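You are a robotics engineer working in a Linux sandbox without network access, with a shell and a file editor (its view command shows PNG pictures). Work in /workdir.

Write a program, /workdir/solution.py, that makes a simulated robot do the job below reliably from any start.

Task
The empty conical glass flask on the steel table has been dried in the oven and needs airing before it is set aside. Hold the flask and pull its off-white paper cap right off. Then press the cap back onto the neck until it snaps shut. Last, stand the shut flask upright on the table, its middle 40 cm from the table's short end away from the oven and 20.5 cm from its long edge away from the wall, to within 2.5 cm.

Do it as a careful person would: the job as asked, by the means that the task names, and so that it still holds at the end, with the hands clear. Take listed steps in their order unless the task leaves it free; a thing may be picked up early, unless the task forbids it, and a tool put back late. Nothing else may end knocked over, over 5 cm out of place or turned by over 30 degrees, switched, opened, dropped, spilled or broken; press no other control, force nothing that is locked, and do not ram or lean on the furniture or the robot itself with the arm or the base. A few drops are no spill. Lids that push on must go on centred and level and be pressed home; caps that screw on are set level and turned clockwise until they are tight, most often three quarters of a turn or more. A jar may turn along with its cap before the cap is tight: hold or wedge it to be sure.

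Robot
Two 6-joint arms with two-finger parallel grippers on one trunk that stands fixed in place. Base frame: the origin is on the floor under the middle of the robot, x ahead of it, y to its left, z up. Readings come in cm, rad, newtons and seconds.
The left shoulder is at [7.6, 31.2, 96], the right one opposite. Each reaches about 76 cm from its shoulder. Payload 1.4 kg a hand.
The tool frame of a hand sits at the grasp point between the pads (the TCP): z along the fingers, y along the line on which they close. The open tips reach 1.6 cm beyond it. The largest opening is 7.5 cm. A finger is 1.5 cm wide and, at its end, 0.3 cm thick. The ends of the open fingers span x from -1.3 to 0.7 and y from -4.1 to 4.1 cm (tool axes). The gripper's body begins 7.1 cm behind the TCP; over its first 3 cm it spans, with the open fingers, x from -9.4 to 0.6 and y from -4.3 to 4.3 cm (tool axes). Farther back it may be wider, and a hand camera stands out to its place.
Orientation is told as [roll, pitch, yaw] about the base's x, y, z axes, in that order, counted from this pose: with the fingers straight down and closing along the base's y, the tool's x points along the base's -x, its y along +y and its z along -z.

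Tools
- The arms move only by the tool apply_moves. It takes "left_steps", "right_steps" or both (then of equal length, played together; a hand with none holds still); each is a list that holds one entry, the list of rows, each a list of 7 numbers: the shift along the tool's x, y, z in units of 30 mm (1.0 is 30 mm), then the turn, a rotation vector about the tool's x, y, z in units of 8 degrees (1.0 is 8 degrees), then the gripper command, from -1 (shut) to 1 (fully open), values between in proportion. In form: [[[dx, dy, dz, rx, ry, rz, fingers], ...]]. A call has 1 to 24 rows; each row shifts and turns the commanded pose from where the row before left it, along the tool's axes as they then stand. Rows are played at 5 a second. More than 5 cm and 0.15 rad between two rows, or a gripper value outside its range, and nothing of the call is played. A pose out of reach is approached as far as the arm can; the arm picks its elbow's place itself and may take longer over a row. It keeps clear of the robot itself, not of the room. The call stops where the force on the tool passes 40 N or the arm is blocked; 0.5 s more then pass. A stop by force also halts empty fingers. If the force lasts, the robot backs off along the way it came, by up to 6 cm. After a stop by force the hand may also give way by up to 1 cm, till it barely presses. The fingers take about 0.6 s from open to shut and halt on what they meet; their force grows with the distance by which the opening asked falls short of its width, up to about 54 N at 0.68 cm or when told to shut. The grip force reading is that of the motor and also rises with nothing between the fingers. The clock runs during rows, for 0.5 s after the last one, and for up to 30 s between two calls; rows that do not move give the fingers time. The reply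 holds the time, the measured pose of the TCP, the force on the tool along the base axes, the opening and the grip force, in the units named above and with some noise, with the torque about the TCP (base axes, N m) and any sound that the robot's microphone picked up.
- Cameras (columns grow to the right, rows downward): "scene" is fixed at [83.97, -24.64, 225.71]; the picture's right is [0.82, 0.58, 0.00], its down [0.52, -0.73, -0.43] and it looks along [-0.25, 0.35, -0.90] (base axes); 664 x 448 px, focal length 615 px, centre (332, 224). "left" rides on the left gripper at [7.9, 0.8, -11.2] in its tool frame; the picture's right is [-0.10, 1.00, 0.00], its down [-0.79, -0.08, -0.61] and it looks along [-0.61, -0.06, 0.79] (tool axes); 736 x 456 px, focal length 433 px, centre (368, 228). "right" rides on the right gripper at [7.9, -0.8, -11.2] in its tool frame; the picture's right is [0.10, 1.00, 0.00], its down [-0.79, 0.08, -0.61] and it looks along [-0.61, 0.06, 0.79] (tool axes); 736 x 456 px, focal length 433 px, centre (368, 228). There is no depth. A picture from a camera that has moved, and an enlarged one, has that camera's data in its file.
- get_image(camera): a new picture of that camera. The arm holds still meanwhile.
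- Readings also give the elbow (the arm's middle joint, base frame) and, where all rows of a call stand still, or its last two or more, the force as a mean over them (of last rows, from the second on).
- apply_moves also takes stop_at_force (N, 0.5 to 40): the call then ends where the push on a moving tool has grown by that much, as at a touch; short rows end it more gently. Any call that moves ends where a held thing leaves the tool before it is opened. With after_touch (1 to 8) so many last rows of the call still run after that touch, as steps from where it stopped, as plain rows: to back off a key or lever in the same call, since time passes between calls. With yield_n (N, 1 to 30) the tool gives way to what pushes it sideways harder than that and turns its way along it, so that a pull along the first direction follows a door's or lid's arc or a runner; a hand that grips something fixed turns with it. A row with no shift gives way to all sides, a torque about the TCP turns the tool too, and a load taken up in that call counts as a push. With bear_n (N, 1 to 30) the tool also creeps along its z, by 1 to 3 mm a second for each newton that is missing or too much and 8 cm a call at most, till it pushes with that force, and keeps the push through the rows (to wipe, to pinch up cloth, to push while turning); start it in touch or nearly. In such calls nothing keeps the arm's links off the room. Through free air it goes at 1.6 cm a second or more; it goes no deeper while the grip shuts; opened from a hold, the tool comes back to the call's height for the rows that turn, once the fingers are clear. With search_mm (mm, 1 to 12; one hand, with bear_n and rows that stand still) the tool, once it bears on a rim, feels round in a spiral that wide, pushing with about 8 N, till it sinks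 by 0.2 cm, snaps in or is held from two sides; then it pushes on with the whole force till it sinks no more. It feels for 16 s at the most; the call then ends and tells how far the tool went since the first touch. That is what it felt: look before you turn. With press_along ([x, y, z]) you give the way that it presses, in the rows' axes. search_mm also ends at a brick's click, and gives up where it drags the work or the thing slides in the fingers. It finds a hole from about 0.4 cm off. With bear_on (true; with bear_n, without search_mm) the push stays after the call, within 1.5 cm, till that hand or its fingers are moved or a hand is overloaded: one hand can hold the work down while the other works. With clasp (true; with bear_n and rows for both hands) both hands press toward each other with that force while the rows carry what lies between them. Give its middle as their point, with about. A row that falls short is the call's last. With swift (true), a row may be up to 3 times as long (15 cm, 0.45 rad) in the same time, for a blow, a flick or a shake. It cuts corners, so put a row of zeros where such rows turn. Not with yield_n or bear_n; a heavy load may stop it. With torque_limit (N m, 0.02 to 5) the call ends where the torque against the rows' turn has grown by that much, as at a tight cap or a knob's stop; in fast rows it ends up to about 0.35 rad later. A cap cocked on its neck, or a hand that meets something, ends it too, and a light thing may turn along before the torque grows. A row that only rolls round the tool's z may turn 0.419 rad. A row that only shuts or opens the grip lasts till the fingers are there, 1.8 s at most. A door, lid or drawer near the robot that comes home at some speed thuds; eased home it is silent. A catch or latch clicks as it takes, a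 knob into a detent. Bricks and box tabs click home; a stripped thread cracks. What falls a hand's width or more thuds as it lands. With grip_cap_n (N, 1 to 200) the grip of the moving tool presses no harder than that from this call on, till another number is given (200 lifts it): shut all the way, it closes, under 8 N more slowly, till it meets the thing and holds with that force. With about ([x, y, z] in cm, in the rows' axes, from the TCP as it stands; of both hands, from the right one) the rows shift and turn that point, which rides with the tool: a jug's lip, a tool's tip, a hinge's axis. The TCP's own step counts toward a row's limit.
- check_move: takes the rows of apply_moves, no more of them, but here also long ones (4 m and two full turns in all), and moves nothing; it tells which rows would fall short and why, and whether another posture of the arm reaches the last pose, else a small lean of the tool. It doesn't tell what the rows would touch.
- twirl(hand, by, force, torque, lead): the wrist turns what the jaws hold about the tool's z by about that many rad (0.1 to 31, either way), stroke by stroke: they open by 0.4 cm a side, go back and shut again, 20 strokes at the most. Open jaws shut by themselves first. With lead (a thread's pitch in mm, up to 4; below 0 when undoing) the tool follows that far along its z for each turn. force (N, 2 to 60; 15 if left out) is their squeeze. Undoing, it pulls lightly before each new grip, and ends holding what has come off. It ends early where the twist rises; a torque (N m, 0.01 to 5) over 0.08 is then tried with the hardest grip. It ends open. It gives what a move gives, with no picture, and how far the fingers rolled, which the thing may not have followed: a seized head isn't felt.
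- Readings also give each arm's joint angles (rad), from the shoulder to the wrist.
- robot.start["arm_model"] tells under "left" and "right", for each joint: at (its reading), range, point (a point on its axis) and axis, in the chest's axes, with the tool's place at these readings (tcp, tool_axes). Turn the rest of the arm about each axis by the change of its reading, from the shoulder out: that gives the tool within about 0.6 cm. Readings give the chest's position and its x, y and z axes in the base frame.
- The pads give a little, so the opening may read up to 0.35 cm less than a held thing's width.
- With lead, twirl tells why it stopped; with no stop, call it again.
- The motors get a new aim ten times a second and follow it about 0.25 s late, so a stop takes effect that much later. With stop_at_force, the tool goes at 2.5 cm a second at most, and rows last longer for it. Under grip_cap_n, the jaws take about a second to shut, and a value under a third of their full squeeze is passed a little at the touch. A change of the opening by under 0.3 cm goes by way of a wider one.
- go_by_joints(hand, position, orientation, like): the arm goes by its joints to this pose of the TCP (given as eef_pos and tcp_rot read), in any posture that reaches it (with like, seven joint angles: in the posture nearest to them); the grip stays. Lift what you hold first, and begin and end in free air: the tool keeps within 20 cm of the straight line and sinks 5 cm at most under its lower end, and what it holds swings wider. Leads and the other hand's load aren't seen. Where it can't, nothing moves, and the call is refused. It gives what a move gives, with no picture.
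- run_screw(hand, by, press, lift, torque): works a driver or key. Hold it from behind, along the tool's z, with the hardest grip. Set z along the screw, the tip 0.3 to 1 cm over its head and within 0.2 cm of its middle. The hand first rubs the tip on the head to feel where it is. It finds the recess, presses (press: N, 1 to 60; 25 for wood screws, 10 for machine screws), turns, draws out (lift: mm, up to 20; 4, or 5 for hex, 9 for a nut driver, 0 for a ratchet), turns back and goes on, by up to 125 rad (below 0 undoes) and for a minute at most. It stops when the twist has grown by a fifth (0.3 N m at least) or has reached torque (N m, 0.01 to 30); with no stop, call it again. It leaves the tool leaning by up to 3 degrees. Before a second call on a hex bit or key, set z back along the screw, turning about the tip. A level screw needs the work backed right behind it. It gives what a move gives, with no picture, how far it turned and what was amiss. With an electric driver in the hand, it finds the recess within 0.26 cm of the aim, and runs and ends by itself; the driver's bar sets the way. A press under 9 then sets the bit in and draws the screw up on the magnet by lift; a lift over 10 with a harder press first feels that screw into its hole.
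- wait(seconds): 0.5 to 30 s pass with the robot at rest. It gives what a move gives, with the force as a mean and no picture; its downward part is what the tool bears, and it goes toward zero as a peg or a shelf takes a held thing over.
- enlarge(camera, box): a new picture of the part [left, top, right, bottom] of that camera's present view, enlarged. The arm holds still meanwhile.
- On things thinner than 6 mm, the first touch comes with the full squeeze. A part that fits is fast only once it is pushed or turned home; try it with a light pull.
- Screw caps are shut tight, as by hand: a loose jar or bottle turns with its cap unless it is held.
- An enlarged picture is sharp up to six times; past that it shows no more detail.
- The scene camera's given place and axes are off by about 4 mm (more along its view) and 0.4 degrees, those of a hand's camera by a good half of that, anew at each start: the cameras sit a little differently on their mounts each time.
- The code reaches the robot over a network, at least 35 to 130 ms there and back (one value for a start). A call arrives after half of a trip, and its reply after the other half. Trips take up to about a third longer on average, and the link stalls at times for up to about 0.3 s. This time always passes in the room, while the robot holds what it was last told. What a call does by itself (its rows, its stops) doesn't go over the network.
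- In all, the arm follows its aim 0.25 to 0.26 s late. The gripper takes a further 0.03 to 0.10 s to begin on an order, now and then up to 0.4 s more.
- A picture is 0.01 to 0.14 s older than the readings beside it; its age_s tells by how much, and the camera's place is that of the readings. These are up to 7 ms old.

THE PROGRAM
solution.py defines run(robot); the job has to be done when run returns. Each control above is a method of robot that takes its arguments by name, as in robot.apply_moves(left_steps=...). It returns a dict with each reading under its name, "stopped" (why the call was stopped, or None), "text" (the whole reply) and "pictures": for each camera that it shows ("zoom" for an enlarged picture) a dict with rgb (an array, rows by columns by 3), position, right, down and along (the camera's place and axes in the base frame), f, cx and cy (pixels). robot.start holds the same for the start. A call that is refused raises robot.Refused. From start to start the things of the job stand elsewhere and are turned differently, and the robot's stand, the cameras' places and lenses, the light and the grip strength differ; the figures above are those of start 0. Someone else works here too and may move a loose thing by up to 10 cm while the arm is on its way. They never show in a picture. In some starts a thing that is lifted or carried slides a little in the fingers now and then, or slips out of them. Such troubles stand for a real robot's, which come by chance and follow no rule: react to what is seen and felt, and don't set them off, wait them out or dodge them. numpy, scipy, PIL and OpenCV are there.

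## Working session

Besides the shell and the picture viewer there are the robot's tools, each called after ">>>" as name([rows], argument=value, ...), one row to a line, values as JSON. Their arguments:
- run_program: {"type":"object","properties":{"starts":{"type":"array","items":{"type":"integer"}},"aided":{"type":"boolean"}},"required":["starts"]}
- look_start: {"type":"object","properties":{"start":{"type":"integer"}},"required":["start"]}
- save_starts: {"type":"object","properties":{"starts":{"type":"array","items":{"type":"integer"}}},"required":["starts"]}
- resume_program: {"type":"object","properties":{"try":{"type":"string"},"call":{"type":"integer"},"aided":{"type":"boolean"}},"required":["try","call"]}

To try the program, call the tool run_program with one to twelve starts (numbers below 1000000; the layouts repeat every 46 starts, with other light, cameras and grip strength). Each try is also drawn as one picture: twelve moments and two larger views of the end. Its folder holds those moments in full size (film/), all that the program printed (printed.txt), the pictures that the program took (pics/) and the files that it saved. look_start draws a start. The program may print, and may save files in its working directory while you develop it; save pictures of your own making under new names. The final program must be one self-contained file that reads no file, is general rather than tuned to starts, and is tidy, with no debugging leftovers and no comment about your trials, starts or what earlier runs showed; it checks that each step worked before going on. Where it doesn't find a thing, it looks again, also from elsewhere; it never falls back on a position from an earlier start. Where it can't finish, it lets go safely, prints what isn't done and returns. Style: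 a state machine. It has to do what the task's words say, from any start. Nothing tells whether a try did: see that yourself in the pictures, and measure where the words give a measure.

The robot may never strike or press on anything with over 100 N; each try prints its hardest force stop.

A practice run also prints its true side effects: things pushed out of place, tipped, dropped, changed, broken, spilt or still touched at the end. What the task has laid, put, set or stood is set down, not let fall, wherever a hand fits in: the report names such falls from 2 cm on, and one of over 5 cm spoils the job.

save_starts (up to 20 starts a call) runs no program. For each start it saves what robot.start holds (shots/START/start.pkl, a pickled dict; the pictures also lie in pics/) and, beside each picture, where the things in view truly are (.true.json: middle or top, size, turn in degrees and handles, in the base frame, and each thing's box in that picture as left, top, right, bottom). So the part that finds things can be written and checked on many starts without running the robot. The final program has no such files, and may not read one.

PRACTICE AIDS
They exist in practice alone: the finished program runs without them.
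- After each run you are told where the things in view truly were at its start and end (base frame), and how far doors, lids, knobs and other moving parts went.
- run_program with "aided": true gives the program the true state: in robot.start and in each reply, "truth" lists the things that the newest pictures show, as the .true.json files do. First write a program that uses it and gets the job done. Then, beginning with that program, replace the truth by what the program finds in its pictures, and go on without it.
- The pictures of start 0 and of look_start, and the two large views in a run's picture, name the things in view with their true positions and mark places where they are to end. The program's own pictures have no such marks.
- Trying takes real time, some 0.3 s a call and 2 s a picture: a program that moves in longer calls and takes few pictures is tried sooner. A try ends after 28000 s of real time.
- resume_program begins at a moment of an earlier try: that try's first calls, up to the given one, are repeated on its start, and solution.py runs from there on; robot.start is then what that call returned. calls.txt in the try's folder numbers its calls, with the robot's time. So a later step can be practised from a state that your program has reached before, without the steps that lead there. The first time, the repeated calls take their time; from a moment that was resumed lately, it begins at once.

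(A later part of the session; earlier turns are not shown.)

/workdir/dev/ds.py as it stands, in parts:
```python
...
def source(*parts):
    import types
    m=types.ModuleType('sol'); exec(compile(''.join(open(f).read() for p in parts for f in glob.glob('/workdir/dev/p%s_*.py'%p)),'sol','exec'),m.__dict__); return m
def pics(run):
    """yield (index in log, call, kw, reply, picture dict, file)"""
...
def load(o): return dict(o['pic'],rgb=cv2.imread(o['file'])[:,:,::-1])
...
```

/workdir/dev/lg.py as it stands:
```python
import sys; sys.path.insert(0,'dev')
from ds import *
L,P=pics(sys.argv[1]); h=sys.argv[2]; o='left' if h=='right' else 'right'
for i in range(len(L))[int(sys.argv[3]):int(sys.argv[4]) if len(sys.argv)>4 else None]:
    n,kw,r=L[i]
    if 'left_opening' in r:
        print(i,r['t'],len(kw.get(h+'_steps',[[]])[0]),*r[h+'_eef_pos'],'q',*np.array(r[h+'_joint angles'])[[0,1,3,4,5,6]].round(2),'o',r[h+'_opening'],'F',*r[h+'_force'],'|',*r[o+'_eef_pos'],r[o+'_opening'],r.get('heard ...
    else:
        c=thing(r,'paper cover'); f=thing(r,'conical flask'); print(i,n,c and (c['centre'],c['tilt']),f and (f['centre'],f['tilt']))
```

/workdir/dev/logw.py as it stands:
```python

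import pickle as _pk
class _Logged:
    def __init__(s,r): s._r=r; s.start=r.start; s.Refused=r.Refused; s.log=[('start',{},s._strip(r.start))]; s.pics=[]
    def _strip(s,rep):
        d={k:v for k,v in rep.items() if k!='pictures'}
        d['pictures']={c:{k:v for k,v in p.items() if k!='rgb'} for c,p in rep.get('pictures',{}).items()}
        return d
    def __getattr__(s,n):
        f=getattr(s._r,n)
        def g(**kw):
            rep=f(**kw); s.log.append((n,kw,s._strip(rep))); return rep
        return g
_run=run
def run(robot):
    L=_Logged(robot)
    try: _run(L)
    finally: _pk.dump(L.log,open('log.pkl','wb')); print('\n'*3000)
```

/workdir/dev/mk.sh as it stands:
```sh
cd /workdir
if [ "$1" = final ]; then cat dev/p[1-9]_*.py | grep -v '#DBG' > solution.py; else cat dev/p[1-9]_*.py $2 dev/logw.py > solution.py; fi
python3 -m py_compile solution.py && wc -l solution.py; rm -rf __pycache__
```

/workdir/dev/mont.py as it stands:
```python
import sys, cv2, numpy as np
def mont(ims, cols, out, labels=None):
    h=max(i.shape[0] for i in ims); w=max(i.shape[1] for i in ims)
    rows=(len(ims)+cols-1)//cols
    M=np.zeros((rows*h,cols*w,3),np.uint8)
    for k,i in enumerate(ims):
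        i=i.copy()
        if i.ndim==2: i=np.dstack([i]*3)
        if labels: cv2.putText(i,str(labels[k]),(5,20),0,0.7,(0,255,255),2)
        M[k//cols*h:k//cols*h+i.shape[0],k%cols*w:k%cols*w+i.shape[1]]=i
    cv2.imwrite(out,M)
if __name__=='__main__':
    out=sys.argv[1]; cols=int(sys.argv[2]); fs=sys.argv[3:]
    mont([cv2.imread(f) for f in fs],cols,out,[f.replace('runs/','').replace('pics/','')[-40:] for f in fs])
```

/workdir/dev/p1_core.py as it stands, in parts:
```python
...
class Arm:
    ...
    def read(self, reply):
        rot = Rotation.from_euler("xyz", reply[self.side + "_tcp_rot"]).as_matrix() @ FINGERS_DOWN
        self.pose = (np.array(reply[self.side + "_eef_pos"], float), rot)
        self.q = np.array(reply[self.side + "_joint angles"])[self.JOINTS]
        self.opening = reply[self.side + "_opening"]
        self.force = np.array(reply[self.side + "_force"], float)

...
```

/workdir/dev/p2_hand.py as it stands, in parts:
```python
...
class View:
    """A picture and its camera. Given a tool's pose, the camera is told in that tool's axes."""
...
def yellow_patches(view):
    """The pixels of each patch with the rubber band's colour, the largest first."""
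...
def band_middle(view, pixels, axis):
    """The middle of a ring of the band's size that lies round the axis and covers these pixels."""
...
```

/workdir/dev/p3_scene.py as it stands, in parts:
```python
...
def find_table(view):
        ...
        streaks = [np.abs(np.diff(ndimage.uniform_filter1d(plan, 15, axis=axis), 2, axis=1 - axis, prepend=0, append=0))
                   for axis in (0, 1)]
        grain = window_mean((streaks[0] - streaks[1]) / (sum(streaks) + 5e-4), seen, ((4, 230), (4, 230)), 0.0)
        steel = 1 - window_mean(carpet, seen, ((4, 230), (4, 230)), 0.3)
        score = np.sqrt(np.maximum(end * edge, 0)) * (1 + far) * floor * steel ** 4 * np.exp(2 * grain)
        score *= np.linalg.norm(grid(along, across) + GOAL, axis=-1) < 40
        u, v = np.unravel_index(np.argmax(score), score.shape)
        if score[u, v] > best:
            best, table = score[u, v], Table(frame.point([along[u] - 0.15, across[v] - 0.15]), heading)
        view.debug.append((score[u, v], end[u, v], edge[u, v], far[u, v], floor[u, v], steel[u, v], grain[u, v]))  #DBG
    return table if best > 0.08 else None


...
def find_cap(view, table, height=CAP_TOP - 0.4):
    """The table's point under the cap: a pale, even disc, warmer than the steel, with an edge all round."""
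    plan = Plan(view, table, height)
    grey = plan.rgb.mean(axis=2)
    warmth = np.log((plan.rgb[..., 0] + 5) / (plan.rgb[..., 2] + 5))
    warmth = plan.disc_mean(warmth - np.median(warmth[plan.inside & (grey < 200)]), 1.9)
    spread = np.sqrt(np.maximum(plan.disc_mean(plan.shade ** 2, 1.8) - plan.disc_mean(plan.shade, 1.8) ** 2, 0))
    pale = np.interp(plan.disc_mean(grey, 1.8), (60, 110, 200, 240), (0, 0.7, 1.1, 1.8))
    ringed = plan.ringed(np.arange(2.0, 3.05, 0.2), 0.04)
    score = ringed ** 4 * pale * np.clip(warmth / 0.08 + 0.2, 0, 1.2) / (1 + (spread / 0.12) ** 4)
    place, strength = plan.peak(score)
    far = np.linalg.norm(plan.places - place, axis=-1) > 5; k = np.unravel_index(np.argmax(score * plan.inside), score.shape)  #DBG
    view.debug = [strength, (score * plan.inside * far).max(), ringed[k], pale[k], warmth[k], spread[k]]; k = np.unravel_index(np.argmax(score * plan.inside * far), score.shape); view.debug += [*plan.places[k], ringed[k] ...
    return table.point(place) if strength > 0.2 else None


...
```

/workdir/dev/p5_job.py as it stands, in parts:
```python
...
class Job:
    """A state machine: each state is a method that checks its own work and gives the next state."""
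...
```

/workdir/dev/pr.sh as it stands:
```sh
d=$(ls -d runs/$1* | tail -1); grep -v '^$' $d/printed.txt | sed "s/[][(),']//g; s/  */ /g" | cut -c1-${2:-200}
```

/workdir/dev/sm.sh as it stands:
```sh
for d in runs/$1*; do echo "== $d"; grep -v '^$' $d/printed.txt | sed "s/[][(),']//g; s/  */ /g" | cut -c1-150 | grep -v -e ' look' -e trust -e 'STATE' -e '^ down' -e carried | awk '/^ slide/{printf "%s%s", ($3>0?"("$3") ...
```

View /workdir/runs/020_start29/film.png

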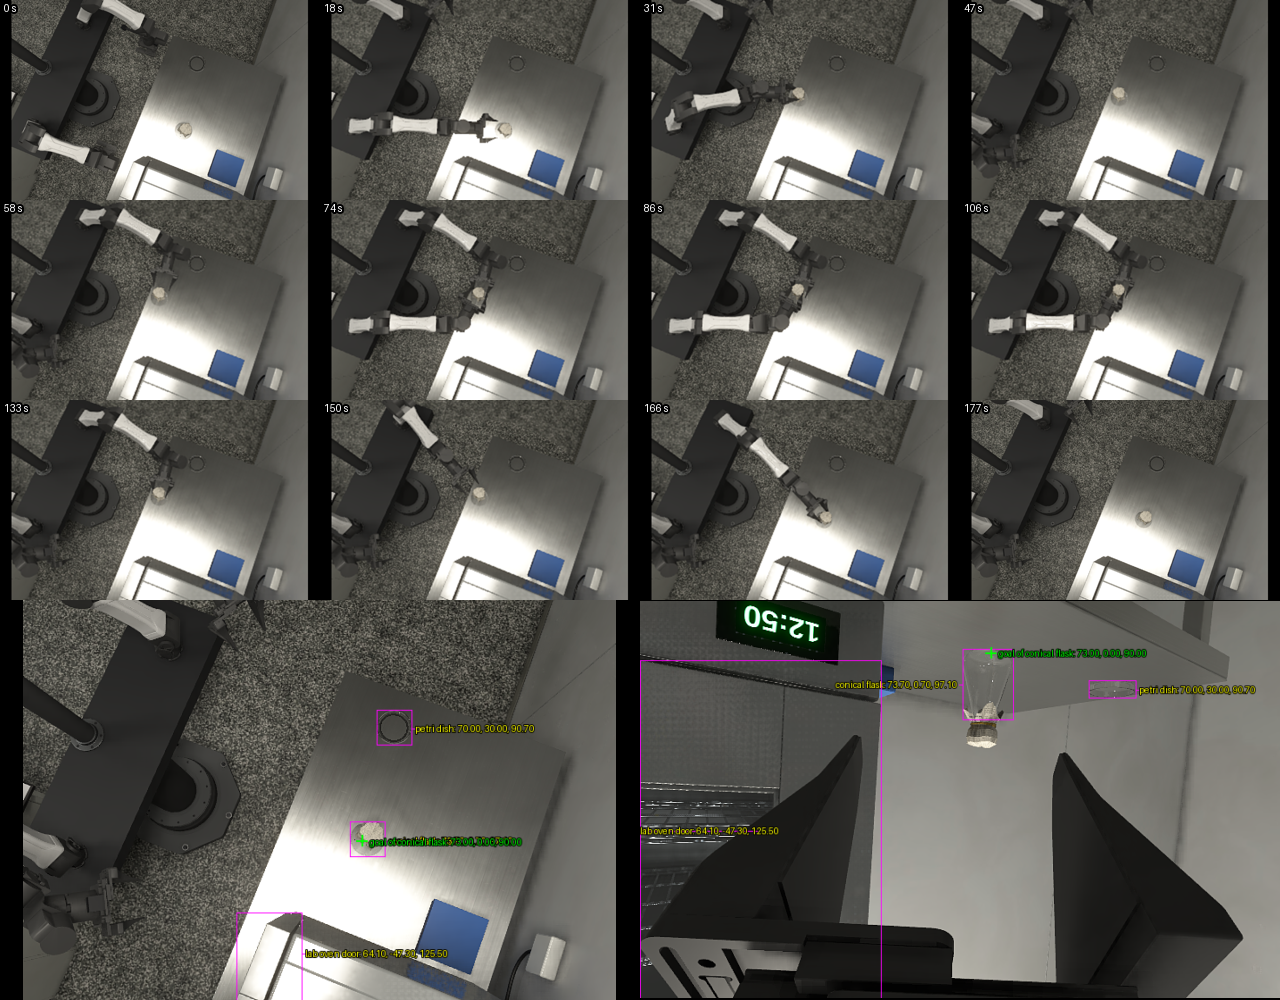

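```bash
cd /workdir && python3 - <<'E'
p='dev/p3_scene.py'; s=open(p).read()
s=s.replace("across[v] - 0.15]","across[v] - 0.55]").replace("if strength > 0.2 else None","if strength > 0.45 else None")
open(p,'w').write(s)
E
cat > dev/x4.py <<'E'

_rec=Job.recover
Job.recover=lambda self: _rec(self) if self.visits['troubles']<5 else None
Job.ENTRY_SHIFTS=Job.ENTRY_SHIFTS[:4]
E
sh dev/mk.sh dev dev/x4.py
```

```text
1014 solution.py
```

>>> run_program(starts=[1,4,5,6,8,9,12,14,18,24,35,38], aided=true)

```text
start 1: the program ran to its end; ended at 200 s after 155 calls; force stops 0; side effects: none; picture: runs/021_start1/film.png
truly, at the start (base frame, cm): conical flask middle [56.5, 20.1, 97.1], turned 97.0 degrees; prep table top top [90.0, 22.4, 90.0], turned 0.0 degrees; petri dish middle [40.0, 10.0, 90.7], turned -180.0 degrees; paper cover middle [56.5, 20.1, 102.7], turned 97.0 degrees
truly, at the end (base frame, cm): conical flask middle [69.9, 13.7, 97.1], turned 145.0 degrees; prep table top top [90.0, 22.4, 90.0], turned 0.0 degrees; petri dish middle [40.0, 10.0, 90.7], turned -180.0 degrees; paper cover middle [69.9, 13.7, 102.7], turned 143.0 degrees

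start 4: the program ran to its end; ended at 135 s after 98 calls; force stops 0; side effects: none; picture: runs/021_start4/film.png
truly, at the start (base frame, cm): conical flask middle [59.6, 1.8, 97.1], turned -34.0 degrees; prep table top top [90.0, 12.4, 90.0], turned 0.0 degrees; sample box lid middle [65.0, 36.4, 94.1], turned -180.0 degrees; sample box middle [65.0, 36.4, 92.3], turned -180.0 degrees; paper cover middle [59.6, 1.8, 102.7], turned -34.0 degrees; petri dish middle [40.0, 0.0, 90.7], turned -180.0 degrees; oven flex middle [88.3, 42.7, 104.2]
truly, at the end (base frame, cm): conical flask middle [69.6, 3.7, 97.1], turned 38.0 degrees; prep table top top [90.0, 12.4, 90.0], turned 0.0 degrees; sample box lid middle [65.0, 36.4, 94.1], turned -180.0 degrees; petri dish middle [40.0, 0.0, 90.7], turned -180.0 degrees; sample box middle [65.0, 36.4, 92.3], turned -180.0 degrees

start 5: the program ran to its end; ended at 125 s after 88 calls; force stops 0; side effects: none; picture: runs/021_start5/film.png
truly, at the start (base frame, cm): conical flask middle [55.1, 2.5, 97.1], turned -90.0 degrees; prep table top top [90.0, 12.4, 90.0], turned 0.0 degrees; sample box lid middle [60.8, 30.0, 94.1], turned -180.0 degrees; sample box middle [60.8, 30.0, 92.3], turned -180.0 degrees; paper cover middle [55.1, 2.5, 102.7], turned -90.0 degrees; petri dish middle [40.0, 0.0, 90.7], turned -180.0 degrees; oven flex middle [88.3, 42.7, 104.2]
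truly, at the end (base frame, cm): conical flask middle [69.3, 3.0, 97.1], turned -159.0 degrees; prep table top top [90.0, 12.4, 90.0], turned 0.0 degrees; sample box lid middle [60.8, 30.0, 94.1], turned -180.0 degrees; sample box middle [60.8, 30.0, 92.3], turned -180.0 degrees; petri dish middle [40.0, 0.0, 90.7], turned -180.0 degrees

start 6: the program ran to its end; ended at 126 s after 92 calls; force stops 0; side effects: none; picture: runs/021_start6/film.png
truly, at the start (base frame, cm): conical flask middle [57.0, -5.7, 97.1], turned -105.0 degrees; prep table top top [90.0, 12.4, 90.0], turned 0.0 degrees; sample box lid middle [65.0, 26.3, 94.1], turned -180.0 degrees; sample box middle [65.0, 26.3, 92.3], turned -180.0 degrees; petri dish middle [40.0, 0.0, 90.7], turned -180.0 degrees; paper cover middle [57.0, -5.7, 102.7], turned -105.0 degrees; oven flex middle [88.3, 42.7, 104.2]
truly, at the end (base frame, cm): conical flask middle [70.2, 3.5, 97.1], turned -27.0 degrees; prep table top top [90.0, 12.4, 90.0], turned 0.0 degrees; sample box lid middle [65.0, 26.3, 94.1], turned -180.0 degrees; petri dish middle [40.0, 0.0, 90.7], turned -180.0 degrees; sample box middle [65.0, 26.3, 92.3], turned -180.0 degrees

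start 8: the program ran to its end; ended at 98 s after 69 calls; force stops 0; side effects: none; picture: runs/021_start8/film.png
truly, at the start (base frame, cm): conical flask middle [54.7, 6.1, 97.1], turned 95.0 degrees; prep table top top [90.0, 12.4, 90.0], turned 0.0 degrees; sample box lid middle [65.0, 37.4, 94.1], turned 180.0 degrees; sample box middle [65.0, 37.4, 92.3], turned -180.0 degrees; paper cover middle [54.7, 6.1, 102.7], turned 95.0 degrees; petri dish middle [40.0, 0.0, 90.7], turned -180.0 degrees; oven flex middle [88.3, 42.7, 104.2]
truly, at the end (base frame, cm): conical flask middle [70.4, 3.4, 97.1], turned 160.0 degrees; prep table top top [90.0, 12.4, 90.0], turned 0.0 degrees; sample box lid middle [65.0, 37.4, 94.1], turned 180.0 degrees; petri dish middle [40.0, 0.0, 90.7], turned -180.0 degrees; sample box middle [65.0, 37.4, 92.3], turned -180.0 degrees

start 9: the program ran to its end; ended at 125 s after 93 calls; force stops 0; side effects: none; picture: runs/021_start9/film.png
truly, at the start (base frame, cm): conical flask middle [63.6, -8.3, 97.1], turned -155.0 degrees; prep table top top [77.4, -25.0, 90.0], turned -90.0 degrees; petri dish middle [65.0, 25.0, 90.7], turned 90.0 degrees; paper cover middle [63.6, -8.3, 102.7], turned -155.0 degrees; lab oven heat dial middle [57.4, -68.0, 97.2], turned to -0.0 degrees (shut 0.0, open 270.0)
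truly, at the end (base frame, cm): conical flask middle [67.4, -5.5, 97.1], turned 133.0 degrees; prep table top top [77.4, -25.0, 90.0], turned -90.0 degrees; lab oven door middle [59.1, -52.3, 125.5], turned to 0.0 degrees (shut 0.0, open 110.0); petri dish middle [65.0, 25.0, 90.7], turned 90.0 degrees; paper cover middle [67.4, -5.5, 102.7], turned 133.0 degrees
truly, parts that move: lab oven heat dial turns from 0 (shut) to 270 (open) degrees: -0 at the start, -0 to -0 on the way, -0 at the end; lab oven door turns from 0 (shut) to 110 (open) degrees: 0 at the start, 0 to 0 on the way, 0 at the end

start 12: the program ran to its end; ended at 248 s after 188 calls; force stops 0; side effects: none; picture: runs/021_start12/film.png
truly, at the start (base frame, cm): conical flask middle [51.9, 7.8, 97.1], turned 75.0 degrees; prep table top top [90.0, 12.4, 90.0], turned 0.0 degrees; sample box lid middle [68.8, 30.0, 94.1], turned -180.0 degrees; paper cover middle [51.9, 7.8, 102.7], turned 75.0 degrees; sample box middle [68.8, 30.0, 92.3], turned -180.0 degrees; petri dish middle [40.0, 0.0, 90.7], turned -180.0 degrees; oven flex middle [88.3, 42.7, 104.2]
truly, at the end (base frame, cm): conical flask middle [69.4, 2.5, 97.1], turned 129.0 degrees; prep table top top [90.0, 12.4, 90.0], turned 0.0 degrees; petri dish middle [40.0, 0.0, 90.7], turned -180.0 degrees; sample box lid middle [68.8, 30.0, 94.1], turned -180.0 degrees; sample box middle [68.8, 30.0, 92.3], turned -180.0 degrees

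start 14: the program ran to its end; ended at 131 s after 99 calls; force stops 0; side effects: none; picture: runs/021_start14/film.png
truly, at the start (base frame, cm): conical flask middle [62.4, 7.8, 97.1], turned -36.0 degrees; prep table top top [86.5, -26.6, 90.0], turned -45.0 degrees; petri dish middle [42.4, 0.0, 90.7], turned 135.0 degrees; paper cover middle [62.4, 7.8, 102.7], turned -36.0 degrees
truly, at the end (base frame, cm): conical flask middle [65.1, -18.9, 97.1], turned -122.0 degrees; prep table top top [86.5, -26.6, 90.0], turned -45.0 degrees; paper cover middle [65.1, -18.9, 102.7], turned -122.0 degrees; petri dish middle [42.4, 0.0, 90.7], turned 135.0 degrees

start 18: the program ran to its end; ended at 120 s after 91 calls; force stops 0; side effects: none; picture: runs/021_start18/film.png
truly, at the start (base frame, cm): conical flask middle [55.2, 7.2, 97.1], turned -86.0 degrees; prep table top top [86.5, -26.6, 90.0], turned -45.0 degrees; petri dish middle [42.4, 0.0, 90.7], turned 135.0 degrees; paper cover middle [55.2, 7.2, 102.7], turned -86.0 degrees
truly, at the end (base frame, cm): conical flask middle [65.9, -18.5, 97.1], turned -113.0 degrees; prep table top top [86.5, -26.6, 90.0], turned -45.0 degrees; paper cover middle [65.9, -18.5, 102.7], turned -113.0 degrees; petri dish middle [42.4, 0.0, 90.7], turned 135.0 degrees

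start 24: the program ran to its end; ended at 126 s after 91 calls; force stops 0; side effects: none; picture: runs/021_start24/film.png
truly, at the start (base frame, cm): conical flask middle [62.4, -23.6, 97.1], turned -171.0 degrees; prep table top top [77.4, -35.0, 90.0], turned -90.0 degrees; paper cover middle [62.4, -23.6, 102.7], turned -171.0 degrees; petri dish middle [65.0, 15.0, 90.7], turned 90.0 degrees
truly, at the end (base frame, cm): conical flask middle [68.2, -15.1, 97.1], turned 133.0 degrees; prep table top top [77.4, -35.0, 90.0], turned -90.0 degrees; paper cover middle [68.2, -15.1, 102.7], turned 133.0 degrees; petri dish middle [65.0, 15.0, 90.7], turned 90.0 degrees; lab oven door middle [59.1, -62.3, 125.5], turned to 0.0 degrees (shut 0.0, open 110.0)
truly, parts that move: lab oven door turns from 0 (shut) to 110 (open) degrees: 0 at the start, 0 to 0 on the way, 0 at the end

start 35: the program ran to its end; ended at 231 s after 173 calls; force stops 0; side effects: none; picture: runs/021_start35/film.png
truly, at the start (base frame, cm): conical flask middle [43.5, 20.5, 97.1], turned 173.0 degrees; prep table top top [90.0, 22.4, 90.0], turned 0.0 degrees; paper cover middle [43.5, 20.5, 102.7], turned 173.0 degrees; petri dish middle [40.0, 10.0, 90.7], turned -180.0 degrees; sample box lid middle [65.0, 46.9, 94.1], turned 180.0 degrees; sample box middle [65.0, 46.9, 92.3], turned -180.0 degrees
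truly, at the end (base frame, cm): conical flask middle [69.5, 12.5, 97.1], turned -143.0 degrees; prep table top top [90.0, 22.4, 90.0], turned 0.0 degrees; petri dish middle [40.0, 10.0, 90.7], turned -180.0 degrees; sample box lid middle [65.0, 46.9, 94.1], turned 180.0 degrees; sample box middle [65.0, 46.9, 92.3], turned -180.0 degrees; paper cover middle [69.5, 12.5, 102.7], turned -145.0 degrees

start 38: the program ran to its end; ended at 158 s after 111 calls; force stops 0; side effects: none; picture: runs/021_start38/film.png
truly, at the start (base frame, cm): conical flask middle [69.0, -15.5, 97.1], turned -9.0 degrees; prep table top top [82.4, -20.0, 90.0], turned -90.0 degrees; petri dish middle [70.0, 30.0, 90.7], turned 90.0 degrees; paper cover middle [69.0, -15.5, 102.7], turned -9.0 degrees
truly, at the end (base frame, cm): conical flask middle [72.7, 0.2, 97.1], turned 39.0 degrees; prep table top top [82.4, -20.0, 90.0], turned -90.0 degrees; lab oven door middle [64.1, -47.3, 125.5], turned to 0.0 degrees (shut 0.0, open 110.0); petri dish middle [70.0, 30.0, 90.7], turned 90.0 degrees
truly, parts that move: lab oven door turns from 0 (shut) to 110 (open) degrees: 0 at the start, 0 to 0 on the way, 0 at the end
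```

```bash
cd /workdir; sh dev/sm.sh 021 | grep -v -e '^flask' -e ' band' -e aired\ true -e pressed -e '^ cap' | cut -c1-130
```

```text
== runs/021_start1
work 19.469479533136617 left -76. 72. 17.19 51. 9. 90.
 took left 5.9 57.61 20.25 88.26 -2.051287080024264
 carry 0.5496679062174076 52.98 9.16 88.26 -35.3 -49.02 20.05 0
work 1.2636791531575005 left -88. 88. 17.19 51.38 9.3 90. 
Trouble in hold_flask: the flask is not where it was seen
work 1.263407986270613 left -88. 88. 17.19 51.37 9.3 90. 
Trouble in hold_flask: the flask is not where it was seen
work 1.2635188417782834 left -88. 88. 17.19 51.38 9.3 90. 
Trouble in hold_flask: the flask is not where it was seen
work 1.2638425346344786 left -88. 88. 17.19 51.38 9.3 90. 
 took left 5.59 52.92 8.67 89.34 -3.6030081395299307
0.11 pop (1.5)1.19 1.74 1.90 (1.5)3.06 3.74 4.36 5.50 
 hover true 0. -0.1 5.6 0 0 read -0.04 -0.11 5.58 52.2 9.4 97.1
 nest 3.41
 level true 0. 0. 1.9 0 0 read 0.2 0.02 1.92 52.3 9.6 97.1
1.29 0.88 0.59 snap (1.5)-0.07 
 carry 1.2408987242234113 70.75 12.72 89.34 -88. -26.76 17.19 0
 took left 5.76 69.92 12.12 88.43 -1.3980732047196145
 carry 0.6946036725851372 71.19 13.68 88.43 -16.38 -14.76 20.05 0
Done: the flask is aired shut and 0.5 cm from its place.
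== runs/021_start12
work 1.614638126816487 left -92. 88. 17.19 51.12 7.87 90. 
 took left 5.5 52.1 7.31 90.09 -3.1949740714121853
0.09 pop (1.5)0.37 (3.0)1.81 2.15 (1.5)2.34 (3.0)3.57 3.78 (1.5)4.52 4.90 
 hover true -0.2 0.3 5.3 1 0 read 0.06 0.05 5.31 52.2 8.5 97.1
 nest 5.66
 level true -0.7 0.6 5.1 3 0 read -0.53 0.38 4.87 52.2 8.5 97.1
3.91 3.87 (1.5)3.80 4.03 (1.5)5.02 
 hover true -0.4 -0.2 5.4 2 0 read -0.08 -0.35 5.32 52.2 8.5 97.1
 nest 3.92
 level true -0.3 0. 4. 2 0 read -0.06 -0.16 3.79 52.2 8.6 97.1
3.89 (1.5)3.78 4.85 
 hover true -0.1 0.6 5.6 2 0 read 0. 0.68 5.56 52.2 8.6 97.1
 nest 4.44
 level true 0.2 0.6 4.1 2 0 read 0.18 0.64 3.92 52.2 8.5 97.1
3.93 (1.5)3.77 4.02 (1.5)4.59 4.37 (1.5)4.91 
 hover true -0.3 0.2 5.2 2 0 read -0.2 0.09 5.13 52.1 8.4 97.1
Trouble in enter_cap: the right hand did not get to its place
 hover true -0.5 0.4 5.4 2 0 read -0.64 0. 5.3 51.9 8.1 97.1
 nest 5.64
 level true -0.9 0.6 5.1 2 0 read -0.91 0.07 4.79 52.0 8.2 97.1
4.82 (1.5)4.76 
 hover true -0.3 -0.1 5.2 3 0 read -0.22 -0.6 5.15 52.0 8.2 97.1
 nest 3.99
 level true -0.2 0. 4. 2 0 read -0.04 -0.3 3.76 52.1 8.5 97.1
3.40 (1.5)1.87 1.37 1.14 (1.5)0.08 0.00 snap (1.5)-0.15 
 ! 177.6 stopped in row 10 left hand: the held thing left the tool; the commanded pose is now the measured one None 
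 carry 1.4672222156663814 69.82 2.19 90.09 -92. -23.45 17.19 0
 took left 5.74 67.4 -1.62 89.66 -3.2935057205970875
 carry 1.1077877535838871 70.35 2.9 89.66 -27.94 -23.45 20.05 0
Done: the flask is aired shut and 0.3 cm from its place.
== runs/021_start14
work 10.576754398770593 right 76. -80. 17.19 52.75 -6. 90. 
 took left 5.92 62.27 7.66 90.07 0.3419249260068157
 carry 1.4869198768489813 52.31 -5.63 90.07 -45.81 -73.58 20.05 0
work 1.3061470628629315 right 92. -84. 17.19 52.85 -5.88 90. 
 took right 5.55 52.3 -5.14 90.07 -0.22589155177495593
pop 0.34 (1.5)1.75 2.17 2.47 (1.5)3.65 4.40 5.09 
 hover true 0.1 0.1 5.7 0 0 read -0.06 0.08 5.61 52.3 -5.4 97.1
 nest 3.32
 level true -0.1 0. 1.9 1 0 read 0.06 0.05 1.83 52.4 -5.5 97.1
1.20 0.58 0.11 0.00 snap (1.5)-0.15 
 carry 1.2901958107607656 65.48 -18.8 90.07 92. 33.9 17.19 0
Done: the flask is aired shut and 0.8 cm from its place.
== runs/021_start18
work 2.655474907165 right 92. -80. 17.19 55.43 7.35 90. 
 took right 5.72 54.52 6.92 90.9 1.0094955408152737
pop 
0.38 (1.5)1.65 2.03 (1.5)2.82 3.18 (1.5)4.56 5.44 
 hover true 0. 0.1 5.6 0 0 read -0.01 0.07 5.43 54.9 7.1 97.1
 nest 3.28
 level true 0.1 -0.1 2.2 0 0 read 0.3 -0.09 2.05 55.1 6.9 97.1
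1.44 0.86 0.11 -0.13 snap (1.5)-0.25 
 carry 1.6390067155520227 65.23 -19.12 90.9 92. 34.66 17.19 0
 ! 78.5 stopped in row 10 right hand: the held thing left the tool; the commanded pose is now the measured one None 
Trouble in carry_over: the flask slipped
 took right 5.53 57.45 2.31 91.17 2.5379031653524833
 carry 0.6560206519634407 65.42 -18.97 91.17 44. 22.66 20.05 0
Done: the flask is aired shut and 0.4 cm from its place.
== runs/021_start24
work inf left -72. 72. 17.19 51.25 -6. 90. 
 took right 5.6 62.17 -23.96 91.45 0.03298959384244893
 carry 0.4939788279333395 51.24 -6. 91.45 -5.87 3.94 20.05 0
work 1.2169878270177463 right 92. -88. 17.19 51.21 -6.96 90. 
 took right 5.63 51.41 -6.27 90.46 -3.480104111963648
pop 0.38 (1.5)1.43 1.82 (1.5)2.98 3.46 4.03 4.80 
 hover true 0.1 0. 5.7 0 0 read 0.05 0.02 5.61 51.4 -6.7 97.1
 nest 3.30
 level true 0. 0. 1.7 0 0 read 0.16 0.09 1.62 51.5 -6.8 97.1
0.90 0.60 snap (1.5)-0.10 
 carry 1.1966778459297103 67.65 -14.16 90.46 92. 25.85 17.19 0
Done: the flask is aired shut and 0.9 cm from its place.
== runs/021_start35
work 1.3976538636051474 left -76. 100. 17.19 43.12 20.72 90. 
 took left 5.71 44.04 19.97 89.57 -0.5465399743375217
pop 
Trouble in grip_cap: the cap is not seen between the fingers
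snap 
work 1.3809212055569071 left -76. 100. 17.19 42.98 20.7 90. 
 took left 5.62 43.88 19.93 89.58 -0.3793771598207254
pop 
snap 
Trouble in grip_cap: the cap is not seen between the fingers
work 1.3520464088824786 left -76. 100. 17.19 42.74 20.62 90. 
 took left 5.69 43.58 19.92 89.59 -0.42421868962626746
0.17 pop (1.5)0.85 1.05 (1.5)1.82 1.92 (1.5)2.81 2.93 (1.5)3.95 4.53 5.20 
 hover true 0.2 -0.1 5.5 0 0 read -0.01 -0.08 5.44 43.0 20.4 97.1
 nest 3.41
 level true 0. 0.1 2. 3 0 read -0.01 0.07 2.01 43.0 20.4 97.1
1.09 0.64 0.24 0.19 (1.5)0.00 snap (3.0)-0.08 
 carry 1.8197460214287924 70.18 12.5 89.59 -76. -26.85 17.19 6
Trouble in carry_over: the flask slipped
 took left 6.05 66.88 13.73 88.16 1.3110926923018065
 carry 0.6591672973440151 70.48 12.59 88.16 -14.68 -14.85 20.05 0
Done: the flask is aired shut and 0.6 cm from its place.
== runs/021_start38
work inf left -72. 72. 17.19 57. 6. 90.
 took right 5.83 69. -14.91 90.43 -4.251459704193604
 carry 2.639836133528422 56.92 6.69 90.43 -23.15 23.22 20.05 0
work 3.7687769456253473 left -88. 84. 17.19 57. 6. 90.
 took left 5.95 57.32 5.39 88.87 -0.6363019547093725
pop 0.54 0.69 (1.5)2.11 2.77 3.40 4.05 5.04 
 hover true 0.1 0. 5.3 1 0 read 0.06 -0.03 5.41 56.7 6.1 97.1
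 nest 3.42
 level true 0. 0. 2.2 0 0 read 0.16 -0.05 2.12 56.8 6.3 97.1
1.12 0.58 snap -0.04 
 took right 5.35 56.62 6.75 90.51 -4.326980980493823
 carry 4.067979990269672 72.96 0.43 90.51 23.26 23.8 14.9 0
Done: the flask is aired shut and 0.5 cm from its place.
== runs/021_start4
work 4.470211582912489 left -88. 84. 17.19 51.25 3. 90. 
 took left 5.47 59.33 0.73 91.82 3.1203524240696603
 carry 0.5888023669254321 50.74 1.79 91.82 -39.54 -42.83 20.05 0
work 1.8062726603679136 left -96. 84. 17.19 51.26 3.04 90. 
 took left 5.86 50.18 1.6 90.07 5.585574510733963
pop 0.57 1.13 1.47 (1.5)2.86 3.29 3.74 3.91 (1.5)6.15 
 hover true 0. 0.1 5.6 1 0 read 0.09 0.04 5.62 50.6 2.9 97.1
 nest 3.44
 level true 0. 0. 1.8 1 0 read 0.26 0.06 1.79 50.7 3.1 97.1
1.16 0.60 0.05 0.03 snap (1.5)-0.12 
 carry 1.5083452334297858 69.03 1.96 90.07 -96. -22.54 17.19 0
Done: the flask is aired shut and 0.4 cm from its place.
== runs/021_start5
work 2.9629006814837786 right 96. -80. 17.19 54.3 2.36 90. 
 took right 5.79 54.92 2.6 90.5 -0.5771635405362722
pop 0.13 (1.5)1.38 1.82 2.18 (1.5)3.18 3.75 3.98 (1.5)5.62 
 hover true 0. -0.1 5.6 0 0 read -0.04 0.01 5.52 55.1 2.4 97.1
 nest 4.04
 level true -0.2 -0.3 4. 3 0 read 0.07 -0.26 3.84 55.3 2.3 97.1
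3.90 (1.5)3.78 4.75 
 hover true -0.3 0.2 5.5 2 0 read -0.02 0.29 5.46 55.3 2.3 97.1
 nest 3.49
 level true -0.1 0. 2.2 3 0 read 0.22 0.04 2.12 55.3 2.3 97.1
1.42 0.98 0.56 0.24 (1.5)0.02 snap (3.0)-0.08 
 carry 2.0021453011815296 69.47 3.19 90.5 96. 27.67 17.19 0
Done: the flask is aired shut and 0.3 cm from its place.
== runs/021_start6
work 3.7758798693599602 right 88. -84. 17.19 51.75 -3. 90. 
 took right 5.69 56.78 -5.61 89.98 -2.4814421794317494
 carry 0.5552827840331089 50.92 -3.05 89.98 25.34 30.54 20.05 0
work 2.15892076986556 left -96. 80. 17.19 52.02 -3.13 90. 
 took left 5.72 51.42 -2.81 90.3 -2.6283609375481594
pop 0.73 1.28 1.67 (1.5)2.81 3.37 3.88 4.66 5.30 
 hover true 0.1 -0.2 5.6 0 0 read 0.07 -0.08 5.55 51.4 -3.2 97.1
 nest 3.41
 level true 0. 0. 2. 0 0 read 0.11 -0.03 1.97 51.4 -3.2 97.1
1.11 0.30 snap -0.02 
 carry 1.5444397260363953 70.25 3.54 90.3 -96. -22.43 17.19 0
Done: the flask is aired shut and 0.4 cm from its place.
== runs/021_start8
work 2.0773066001170877 left -88. 88. 17.19 54.22 6.35 90. 
 took left 5.83 54.43 5.22 90.12 3.753821551218187
pop 0.49 0.89 1.13 (1.5)1.77 2.05 (1.5)2.91 3.78 5.04 
 hover true 0.1 0.1 5.3 0 0 read 0.13 0.09 5.26 54.7 6.2 97.1
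 nest 3.45
 level true 0.1 0. 2.1 1 0 read 0.26 -0.09 1.97 54.7 6.3 97.1
1.05 0.22 snap -0.03 
 carry 1.313173506944746 69.81 2.32 90.12 -88. -22.65 17.19 0
Done: the flask is aired shut and 0.4 cm from its place.
== runs/021_start9
work 10265.462958639448 left -72. 76. 17.19 51.75 3. 90. 
 took right 5.5 63.92 -8.19 90.89 3.30514353531823
 carry 0.5012852900785123 52.04 3.24 90.89 20.53 23.81 20.05 0
work 1.5098804964483081 right 96. -80. 17.19 51.75 3.12 90. 
 took right 5.53 51.03 2.96 90.77 0.6289044804843027
pop 
snap 
0.12 pop (1.5)1.28 1.85 2.40 2.81 3.24 3.75 4.84 
 hover true 0.1 -0.1 5.5 0 0 read 0.02 0. 5.49 51.6 3.0 97.1
 nest 3.34
 level true 0. 0. 1.8 2 0 read 0.21 0.06 1.7 51.7 2.8 97.1
0.92 0.15 snap -0.12 
 carry 1.2783513752059272 67.22 -5.28 90.77 96. 21.89 17.19 0
Done: the flask is aired shut and 0.8 cm from its place.
```

```bash
cd /workdir && sh dev/pr.sh 021_start1 >/dev/null; grep -v '^$' runs/021_start1/printed.txt | sed -n 18,52p | grep -e look -e Trouble; ls runs/021_start1/pics/*left.png | xargs -n1 basename | tr '\n' ' '; echo; ls runs/021_start12/pics/*.png | xargs -n1 basename | tr '\n' ' '; echo;  ls runs/021_start35/pics/*.png | xargs -n1 basename | tr '\n' ' '; echo; grep -e look -e ' cap' runs/021_start12/printed.txt | head -7
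```

```text
  look left 0 band [ 2.18 -1.4  -1.99] fit [-0.82  1.12  0.11] roll -3.0 ev 0.71
  look left 1 band [ 0.44 -1.29  0.94] fit [-0.11  0.83 -0.25] roll -3.8 ev 0.62
Trouble in hold_flask: the flask is not where it was seen
  look left 0 band [ 2.02 -1.01 -1.96] fit [-0.69  0.99  0.06] roll -3.1 ev 0.67
  look left 1 band [ 0.43 -1.46  0.97] fit [-0.07  0.8  -0.24] roll -4.0 ev 0.68
Trouble in hold_flask: the flask is not where it was seen
  look left 0 band [ 1.82 -0.82 -1.92] fit [-0.62  0.85  0.04] roll -2.8 ev 0.71
  look left 1 band [ 0.53 -1.41  0.93] fit [-0.08  0.69 -0.26] roll -3.8 ev 0.66
000_left.png 005_left.png 007_left.png 012_left.png 036_left.png 038_left.png 041_left.png 048_left.png 051_left.png 053_left.png 060_left.png 062_left.png 065_left.png 072_left.png 074_left.png 077_left.png 154_left.png 156_left.png 160_left.png 
000_left.png 000_right.png 000_scene.png 002_scene.png 004_left.png 007_left.png 009_left.png 019_right.png 021_right.png 023_right.png 034_right.png 051_right.png 054_right.png 055_right.png 064_right.png 076_right.png 077_right.png 082_right.png 088_right.png 089_right.png 098_right.png 111_right.png 112_right.png 123_right.png 124_right.png 132_right.png 140_right.png 141_right.png 148_right.png 157_right.png 183_scene.png 187_left.png 191_left.png 196_left.png 219_scene.png 
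000_left.png 000_right.png 000_scene.png 002_scene.png 004_left.png 007_left.png 009_left.png 020_right.png 022_right.png 024_right.png 034_right.png 045_scene.png 047_left.png 049_left.png 052_left.png 063_right.png 065_right.png 069_right.png 078_right.png 090_scene.png 092_left.png 094_left.png 097_left.png 106_right.png 109_right.png 111_right.png 121_right.png 138_right.png 141_right.png 142_right.png 149_right.png 157_right.png 174_scene.png 176_left.png 178_left.png 181_left.png 201_scene.png 
  look left 0 band [ 1.36 -1.08 -0.57] fit [-0.33  0.55  0.01] roll -2.8 ev 0.77
  look left 1 band [ 0.2  -0.71  0.63] fit [-0.03  0.2  -0.07] roll -3.0 ev 0.53
  look left 2 band [-0.1  -0.52  0.46] fit [ 0.09  0.61 -0.38] roll -3.2 ev 0.58
  look right 0 band [-0.07  1.86  2.74] fit [0.19 0.42 0.11] roll -7.0 ev 0.56
  look right 1 band [ 0.11 -0.73 -0.71] fit [0.1  0.87 0.33] roll -9.0 ev 0.69
  look right 2 band [ 0.34 -1.09 -0.38] fit [0. 0. 0.] roll -9.0 ev 0.00
  cap 4.47 [51.39  9.46 92.36] -9.012316429932742 [0.05 0.35 0.13] [ 0.49  0.61  1.38 -0.27  0.56 -0.29]
```

View /workdir/runs/021_start12/film.png

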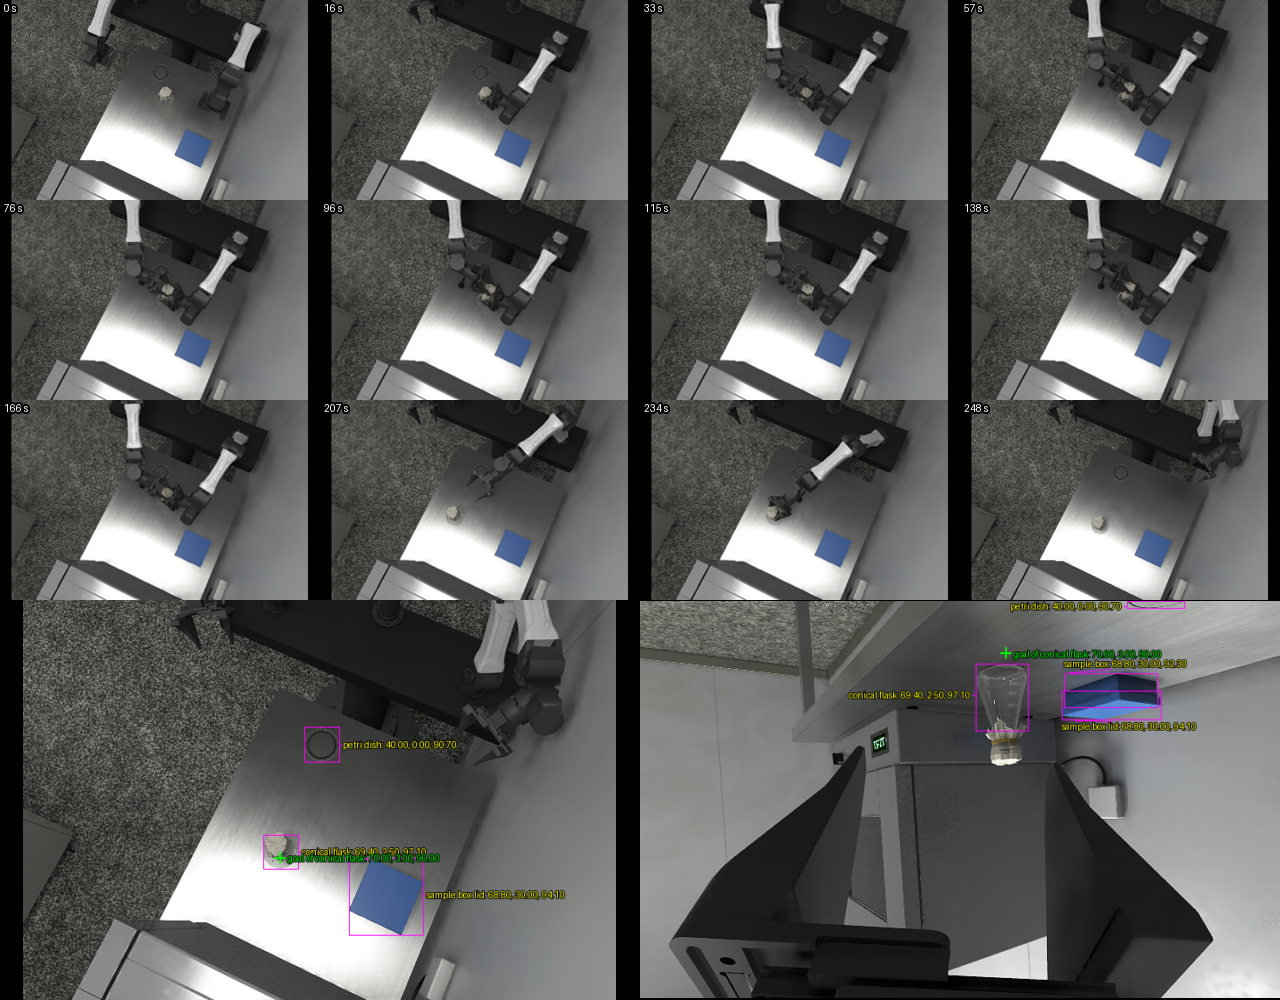

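```bash
cd /workdir && cat > /tmp/a.py <<'E'
import sys; sys.path.insert(0,'dev')
from ds import *
S=source(1,2); ims=[]
for run,ks in (('021_start1/',(41,)),('021_start35',(34,78)),('021_start12',(34,54,64))):
    for k in ks:
        f=glob.glob('runs/%s/pics/%03d_*.png'%(run,k))[0]; j=json.load(open(f[:-3]+'json'))
        L,P=pics(run.strip('/')); o=[o for o in P if o['file'].endswith(os.path.basename(f))][0]
        v=S.View(load(o)); im=np.ascontiguousarray(v.rgb[:,:,::-1].astype(np.uint8))
        for n,px in enumerate(S.yellow_patches(v)):
            im[px[:,1],px[:,0]]=[(0,0,255),(0,255,0),(255,0,0),(255,0,255)][n]; print(run,k,n,len(px),S.band_middle(v,px,S.UP))
        ims.append(cv2.resize(im[::-1,::-1],None,fx=.8,fy=.8))
mont(ims,3,'dev/m1.png')
E
python3 /tmp/a.py; python3 dev/lg.py 021_start12 right 38 50;  python3 dev/lg.py 021_start12 left 128 150
```

```text
021_start1/ 41 0 714 [ 52.92   7.09 102.13]
021_start1/ 41 1 99 None
021_start1/ 41 2 64 None
021_start35 34 0 3297 None
021_start35 78 0 3382 None
021_start12 34 0 3051 [ 51.57   9.46 104.33]
021_start12 54 0 3051 [ 51.63   9.59 109.7 ]
021_start12 64 0 3070 [ 51.1    9.95 109.19]
38 46.3 3 51.19 10.26 111.23 q 0.51 0.61 1.18 -0.07 0.58 -0.29 o 4.47 F -1.7 -2.2 -2.6 | 52.14 8.76 97.6 5.47  
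39 47.9 5 50.99 9.82 114.07 q 0.5 0.6 1.09 0.03 0.57 -0.29 o 4.47 F 4.9 3.1 -0.7 | 52.14 8.75 97.6 5.47  
40 48.8 2 51.0 9.31 114.35 q 0.49 0.6 1.08 0.04 0.56 -0.3 o 4.47 F 0.4 0.9 -1.9 | 52.14 8.74 97.6 5.47  
41 49.6 1 51.07 9.03 114.54 q 0.48 0.59 1.08 0.05 0.55 -0.3 o 4.47 F 6.2 3.9 1.0 | 52.14 8.74 97.6 5.47  
42 52.1 0 51.08 9.03 114.55 q 0.48 0.59 1.08 0.05 0.55 -0.3 o 4.47 F 2.0 1.7 -0.9 | 52.13 8.73 97.6 5.47  
43 get_image ([51.8, 8.3, 110.9], 0) ([52.2, 8.5, 97.1], 0)
44 53.6 4 51.15 9.89 111.94 q 0.5 0.6 1.18 -0.07 0.57 -0.3 o 4.47 F 6.8 2.3 2.6 | 52.13 8.72 97.6 5.47  
45 54.3 1 51.25 9.64 111.64 q 0.5 0.6 1.19 -0.06 0.57 -0.3 o 4.47 F -5.4 -2.3 -1.7 | 52.13 8.72 97.6 5.47  
46 get_image ([52.0, 8.8, 108.0], 1) ([52.2, 8.5, 97.1], 0)
47 get_image ([52.0, 8.8, 108.0], 1) ([52.2, 8.5, 97.1], 0)
48 56.7 8 49.8 9.77 112.21 q 0.52 0.5 1.34 -0.14 0.59 -0.53 o 4.47 F 3.6 1.8 0.6 | 52.12 8.71 97.6 5.47  
49 57.4 1 49.66 9.72 112.21 q 0.52 0.49 1.36 -0.16 0.6 -0.53 o 4.47 F 6.7 3.1 2.6 | 52.12 8.71 97.6 5.47  
128 163.6 0 52.08 8.65 97.59 q 0.15 0.74 1.12 0.95 0.33 -1.17 o 5.46 F 1.7 0.7 6.9 | 51.27 9.63 107.7 4.47  
129 164.7 0 52.09 8.66 97.59 q 0.15 0.74 1.12 0.95 0.33 -1.17 o 5.46 F 0.5 1.3 7.0 | 51.25 9.68 107.47 4.47  
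130 165.9 0 52.08 8.65 97.59 q 0.15 0.74 1.12 0.95 0.33 -1.17 o 5.46 F 1.0 1.3 5.9 | 51.31 9.57 106.41 4.47  
131 167.1 0 52.09 8.67 97.59 q 0.15 0.74 1.12 0.95 0.33 -1.17 o 5.46 F 1.1 0.9 6.3 | 51.24 9.66 106.33 4.47  
132 168.2 0 52.09 8.67 97.59 q 0.15 0.74 1.12 0.95 0.33 -1.17 o 5.46 F 1.4 1.5 6.3 | 51.26 9.66 106.18 4.47 snap 
133 get_image ([52.2, 8.5, 102.7], 1) ([52.2, 8.5, 97.1], 0)
134 169.2 0 52.09 8.66 97.59 q 0.15 0.74 1.12 0.95 0.33 -1.17 o 5.46 F 0.7 1.9 5.7 | 51.23 9.6 106.32 4.47  
135 174.8 0 51.78 8.68 96.98 q 0.15 0.75 1.13 0.96 0.35 -1.18 o 7.07 F 0.6 1.4 4.3 | 51.05 9.56 105.68 6.89  
136 177.6 0 51.11 7.76 96.66 q 0.17 0.75 1.13 0.98 0.36 -1.2 o 6.49 F -3.8 -0.2 0.9 | 47.57 -1.74 108.13 7.5  stopped in row 10 (left hand): the held thing left the tool; the commanded pose is now the measured one
137 180.4 0 51.14 7.81 96.56 q 0.17 0.75 1.13 0.98 0.36 -1.2 o 6.48 F -3.2 -0.8 1.0 | 33.19 -30.63 111.07 7.5  
138 181.3 2 50.71 6.77 97.9 q 0.19 0.74 1.13 0.97 0.32 -1.2 o 6.48 F 5.7 1.6 -0.5 | 33.22 -30.66 111.03 7.5  
139 183.0 4 51.24 6.76 100.58 q 0.18 0.73 1.07 1.0 0.27 -1.19 o 6.48 F -4.4 -1.1 -2.5 | 33.22 -30.66 111.04 7.5  
140 184.3 4 51.52 7.45 99.78 q 0.16 0.72 1.1 0.96 0.29 -1.16 o 6.48 F 5.0 0.9 -0.1 | 33.22 -30.67 111.05 7.5  
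141 185.3 2 51.89 7.63 99.4 q 0.16 0.74 1.08 0.97 0.3 -1.16 o 6.48 F 7.3 1.3 -0.4 | 33.22 -30.67 111.06 7.5  
142 186.1 1 51.71 7.95 99.29 q 0.16 0.74 1.07 1.01 0.31 -1.18 o 6.48 F -11.6 -2.8 -2.8 | 33.22 -30.67 111.06 7.5  
143 191.6 24 67.97 2.43 100.02 q 0.4 0.81 1.12 -0.07 1.51 0.08 o 6.48 F -11.5 4.6 -3.6 | 33.22 -30.68 111.06 7.5  
144 192.3 1 68.67 2.26 99.91 q 0.41 0.84 1.07 -0.04 1.57 0.1 o 6.48 F -7.6 4.0 -1.8 | 33.22 -30.67 111.06 7.5  
145 193.5 2 69.0 2.32 99.28 q 0.41 0.86 1.05 -0.04 1.56 0.08 o 6.48 F -14.0 6.0 -2.8 | 33.23 -30.68 111.07 7.5  
146 195.0 5 68.17 0.56 98.81 q 0.42 0.86 1.09 -0.09 1.52 0.09 o 6.48 F 5.1 -2.5 0.5 | 33.23 -30.68 111.07 7.5  
147 196.8 6 67.54 0.35 97.62 q 0.43 0.86 1.1 -0.07 1.52 0.09 o 6.48 F 0.1 -1.1 -0.8 | 33.23 -30.68 111.08 7.5  
148 198.6 6 67.06 0.46 96.54 q 0.43 0.86 1.11 -0.03 1.52 0.09 o 6.48 F -2.8 0.8 -0.7 | 33.23 -30.69 111.09 7.5  
149 200.5 7 67.06 0.53 96.27 q 0.43 0.87 1.1 -0.03 1.52 0.09 o 6.48 F -12.2 4.7 -0.1 | 33.24 -30.69 111.09 7.5  
```

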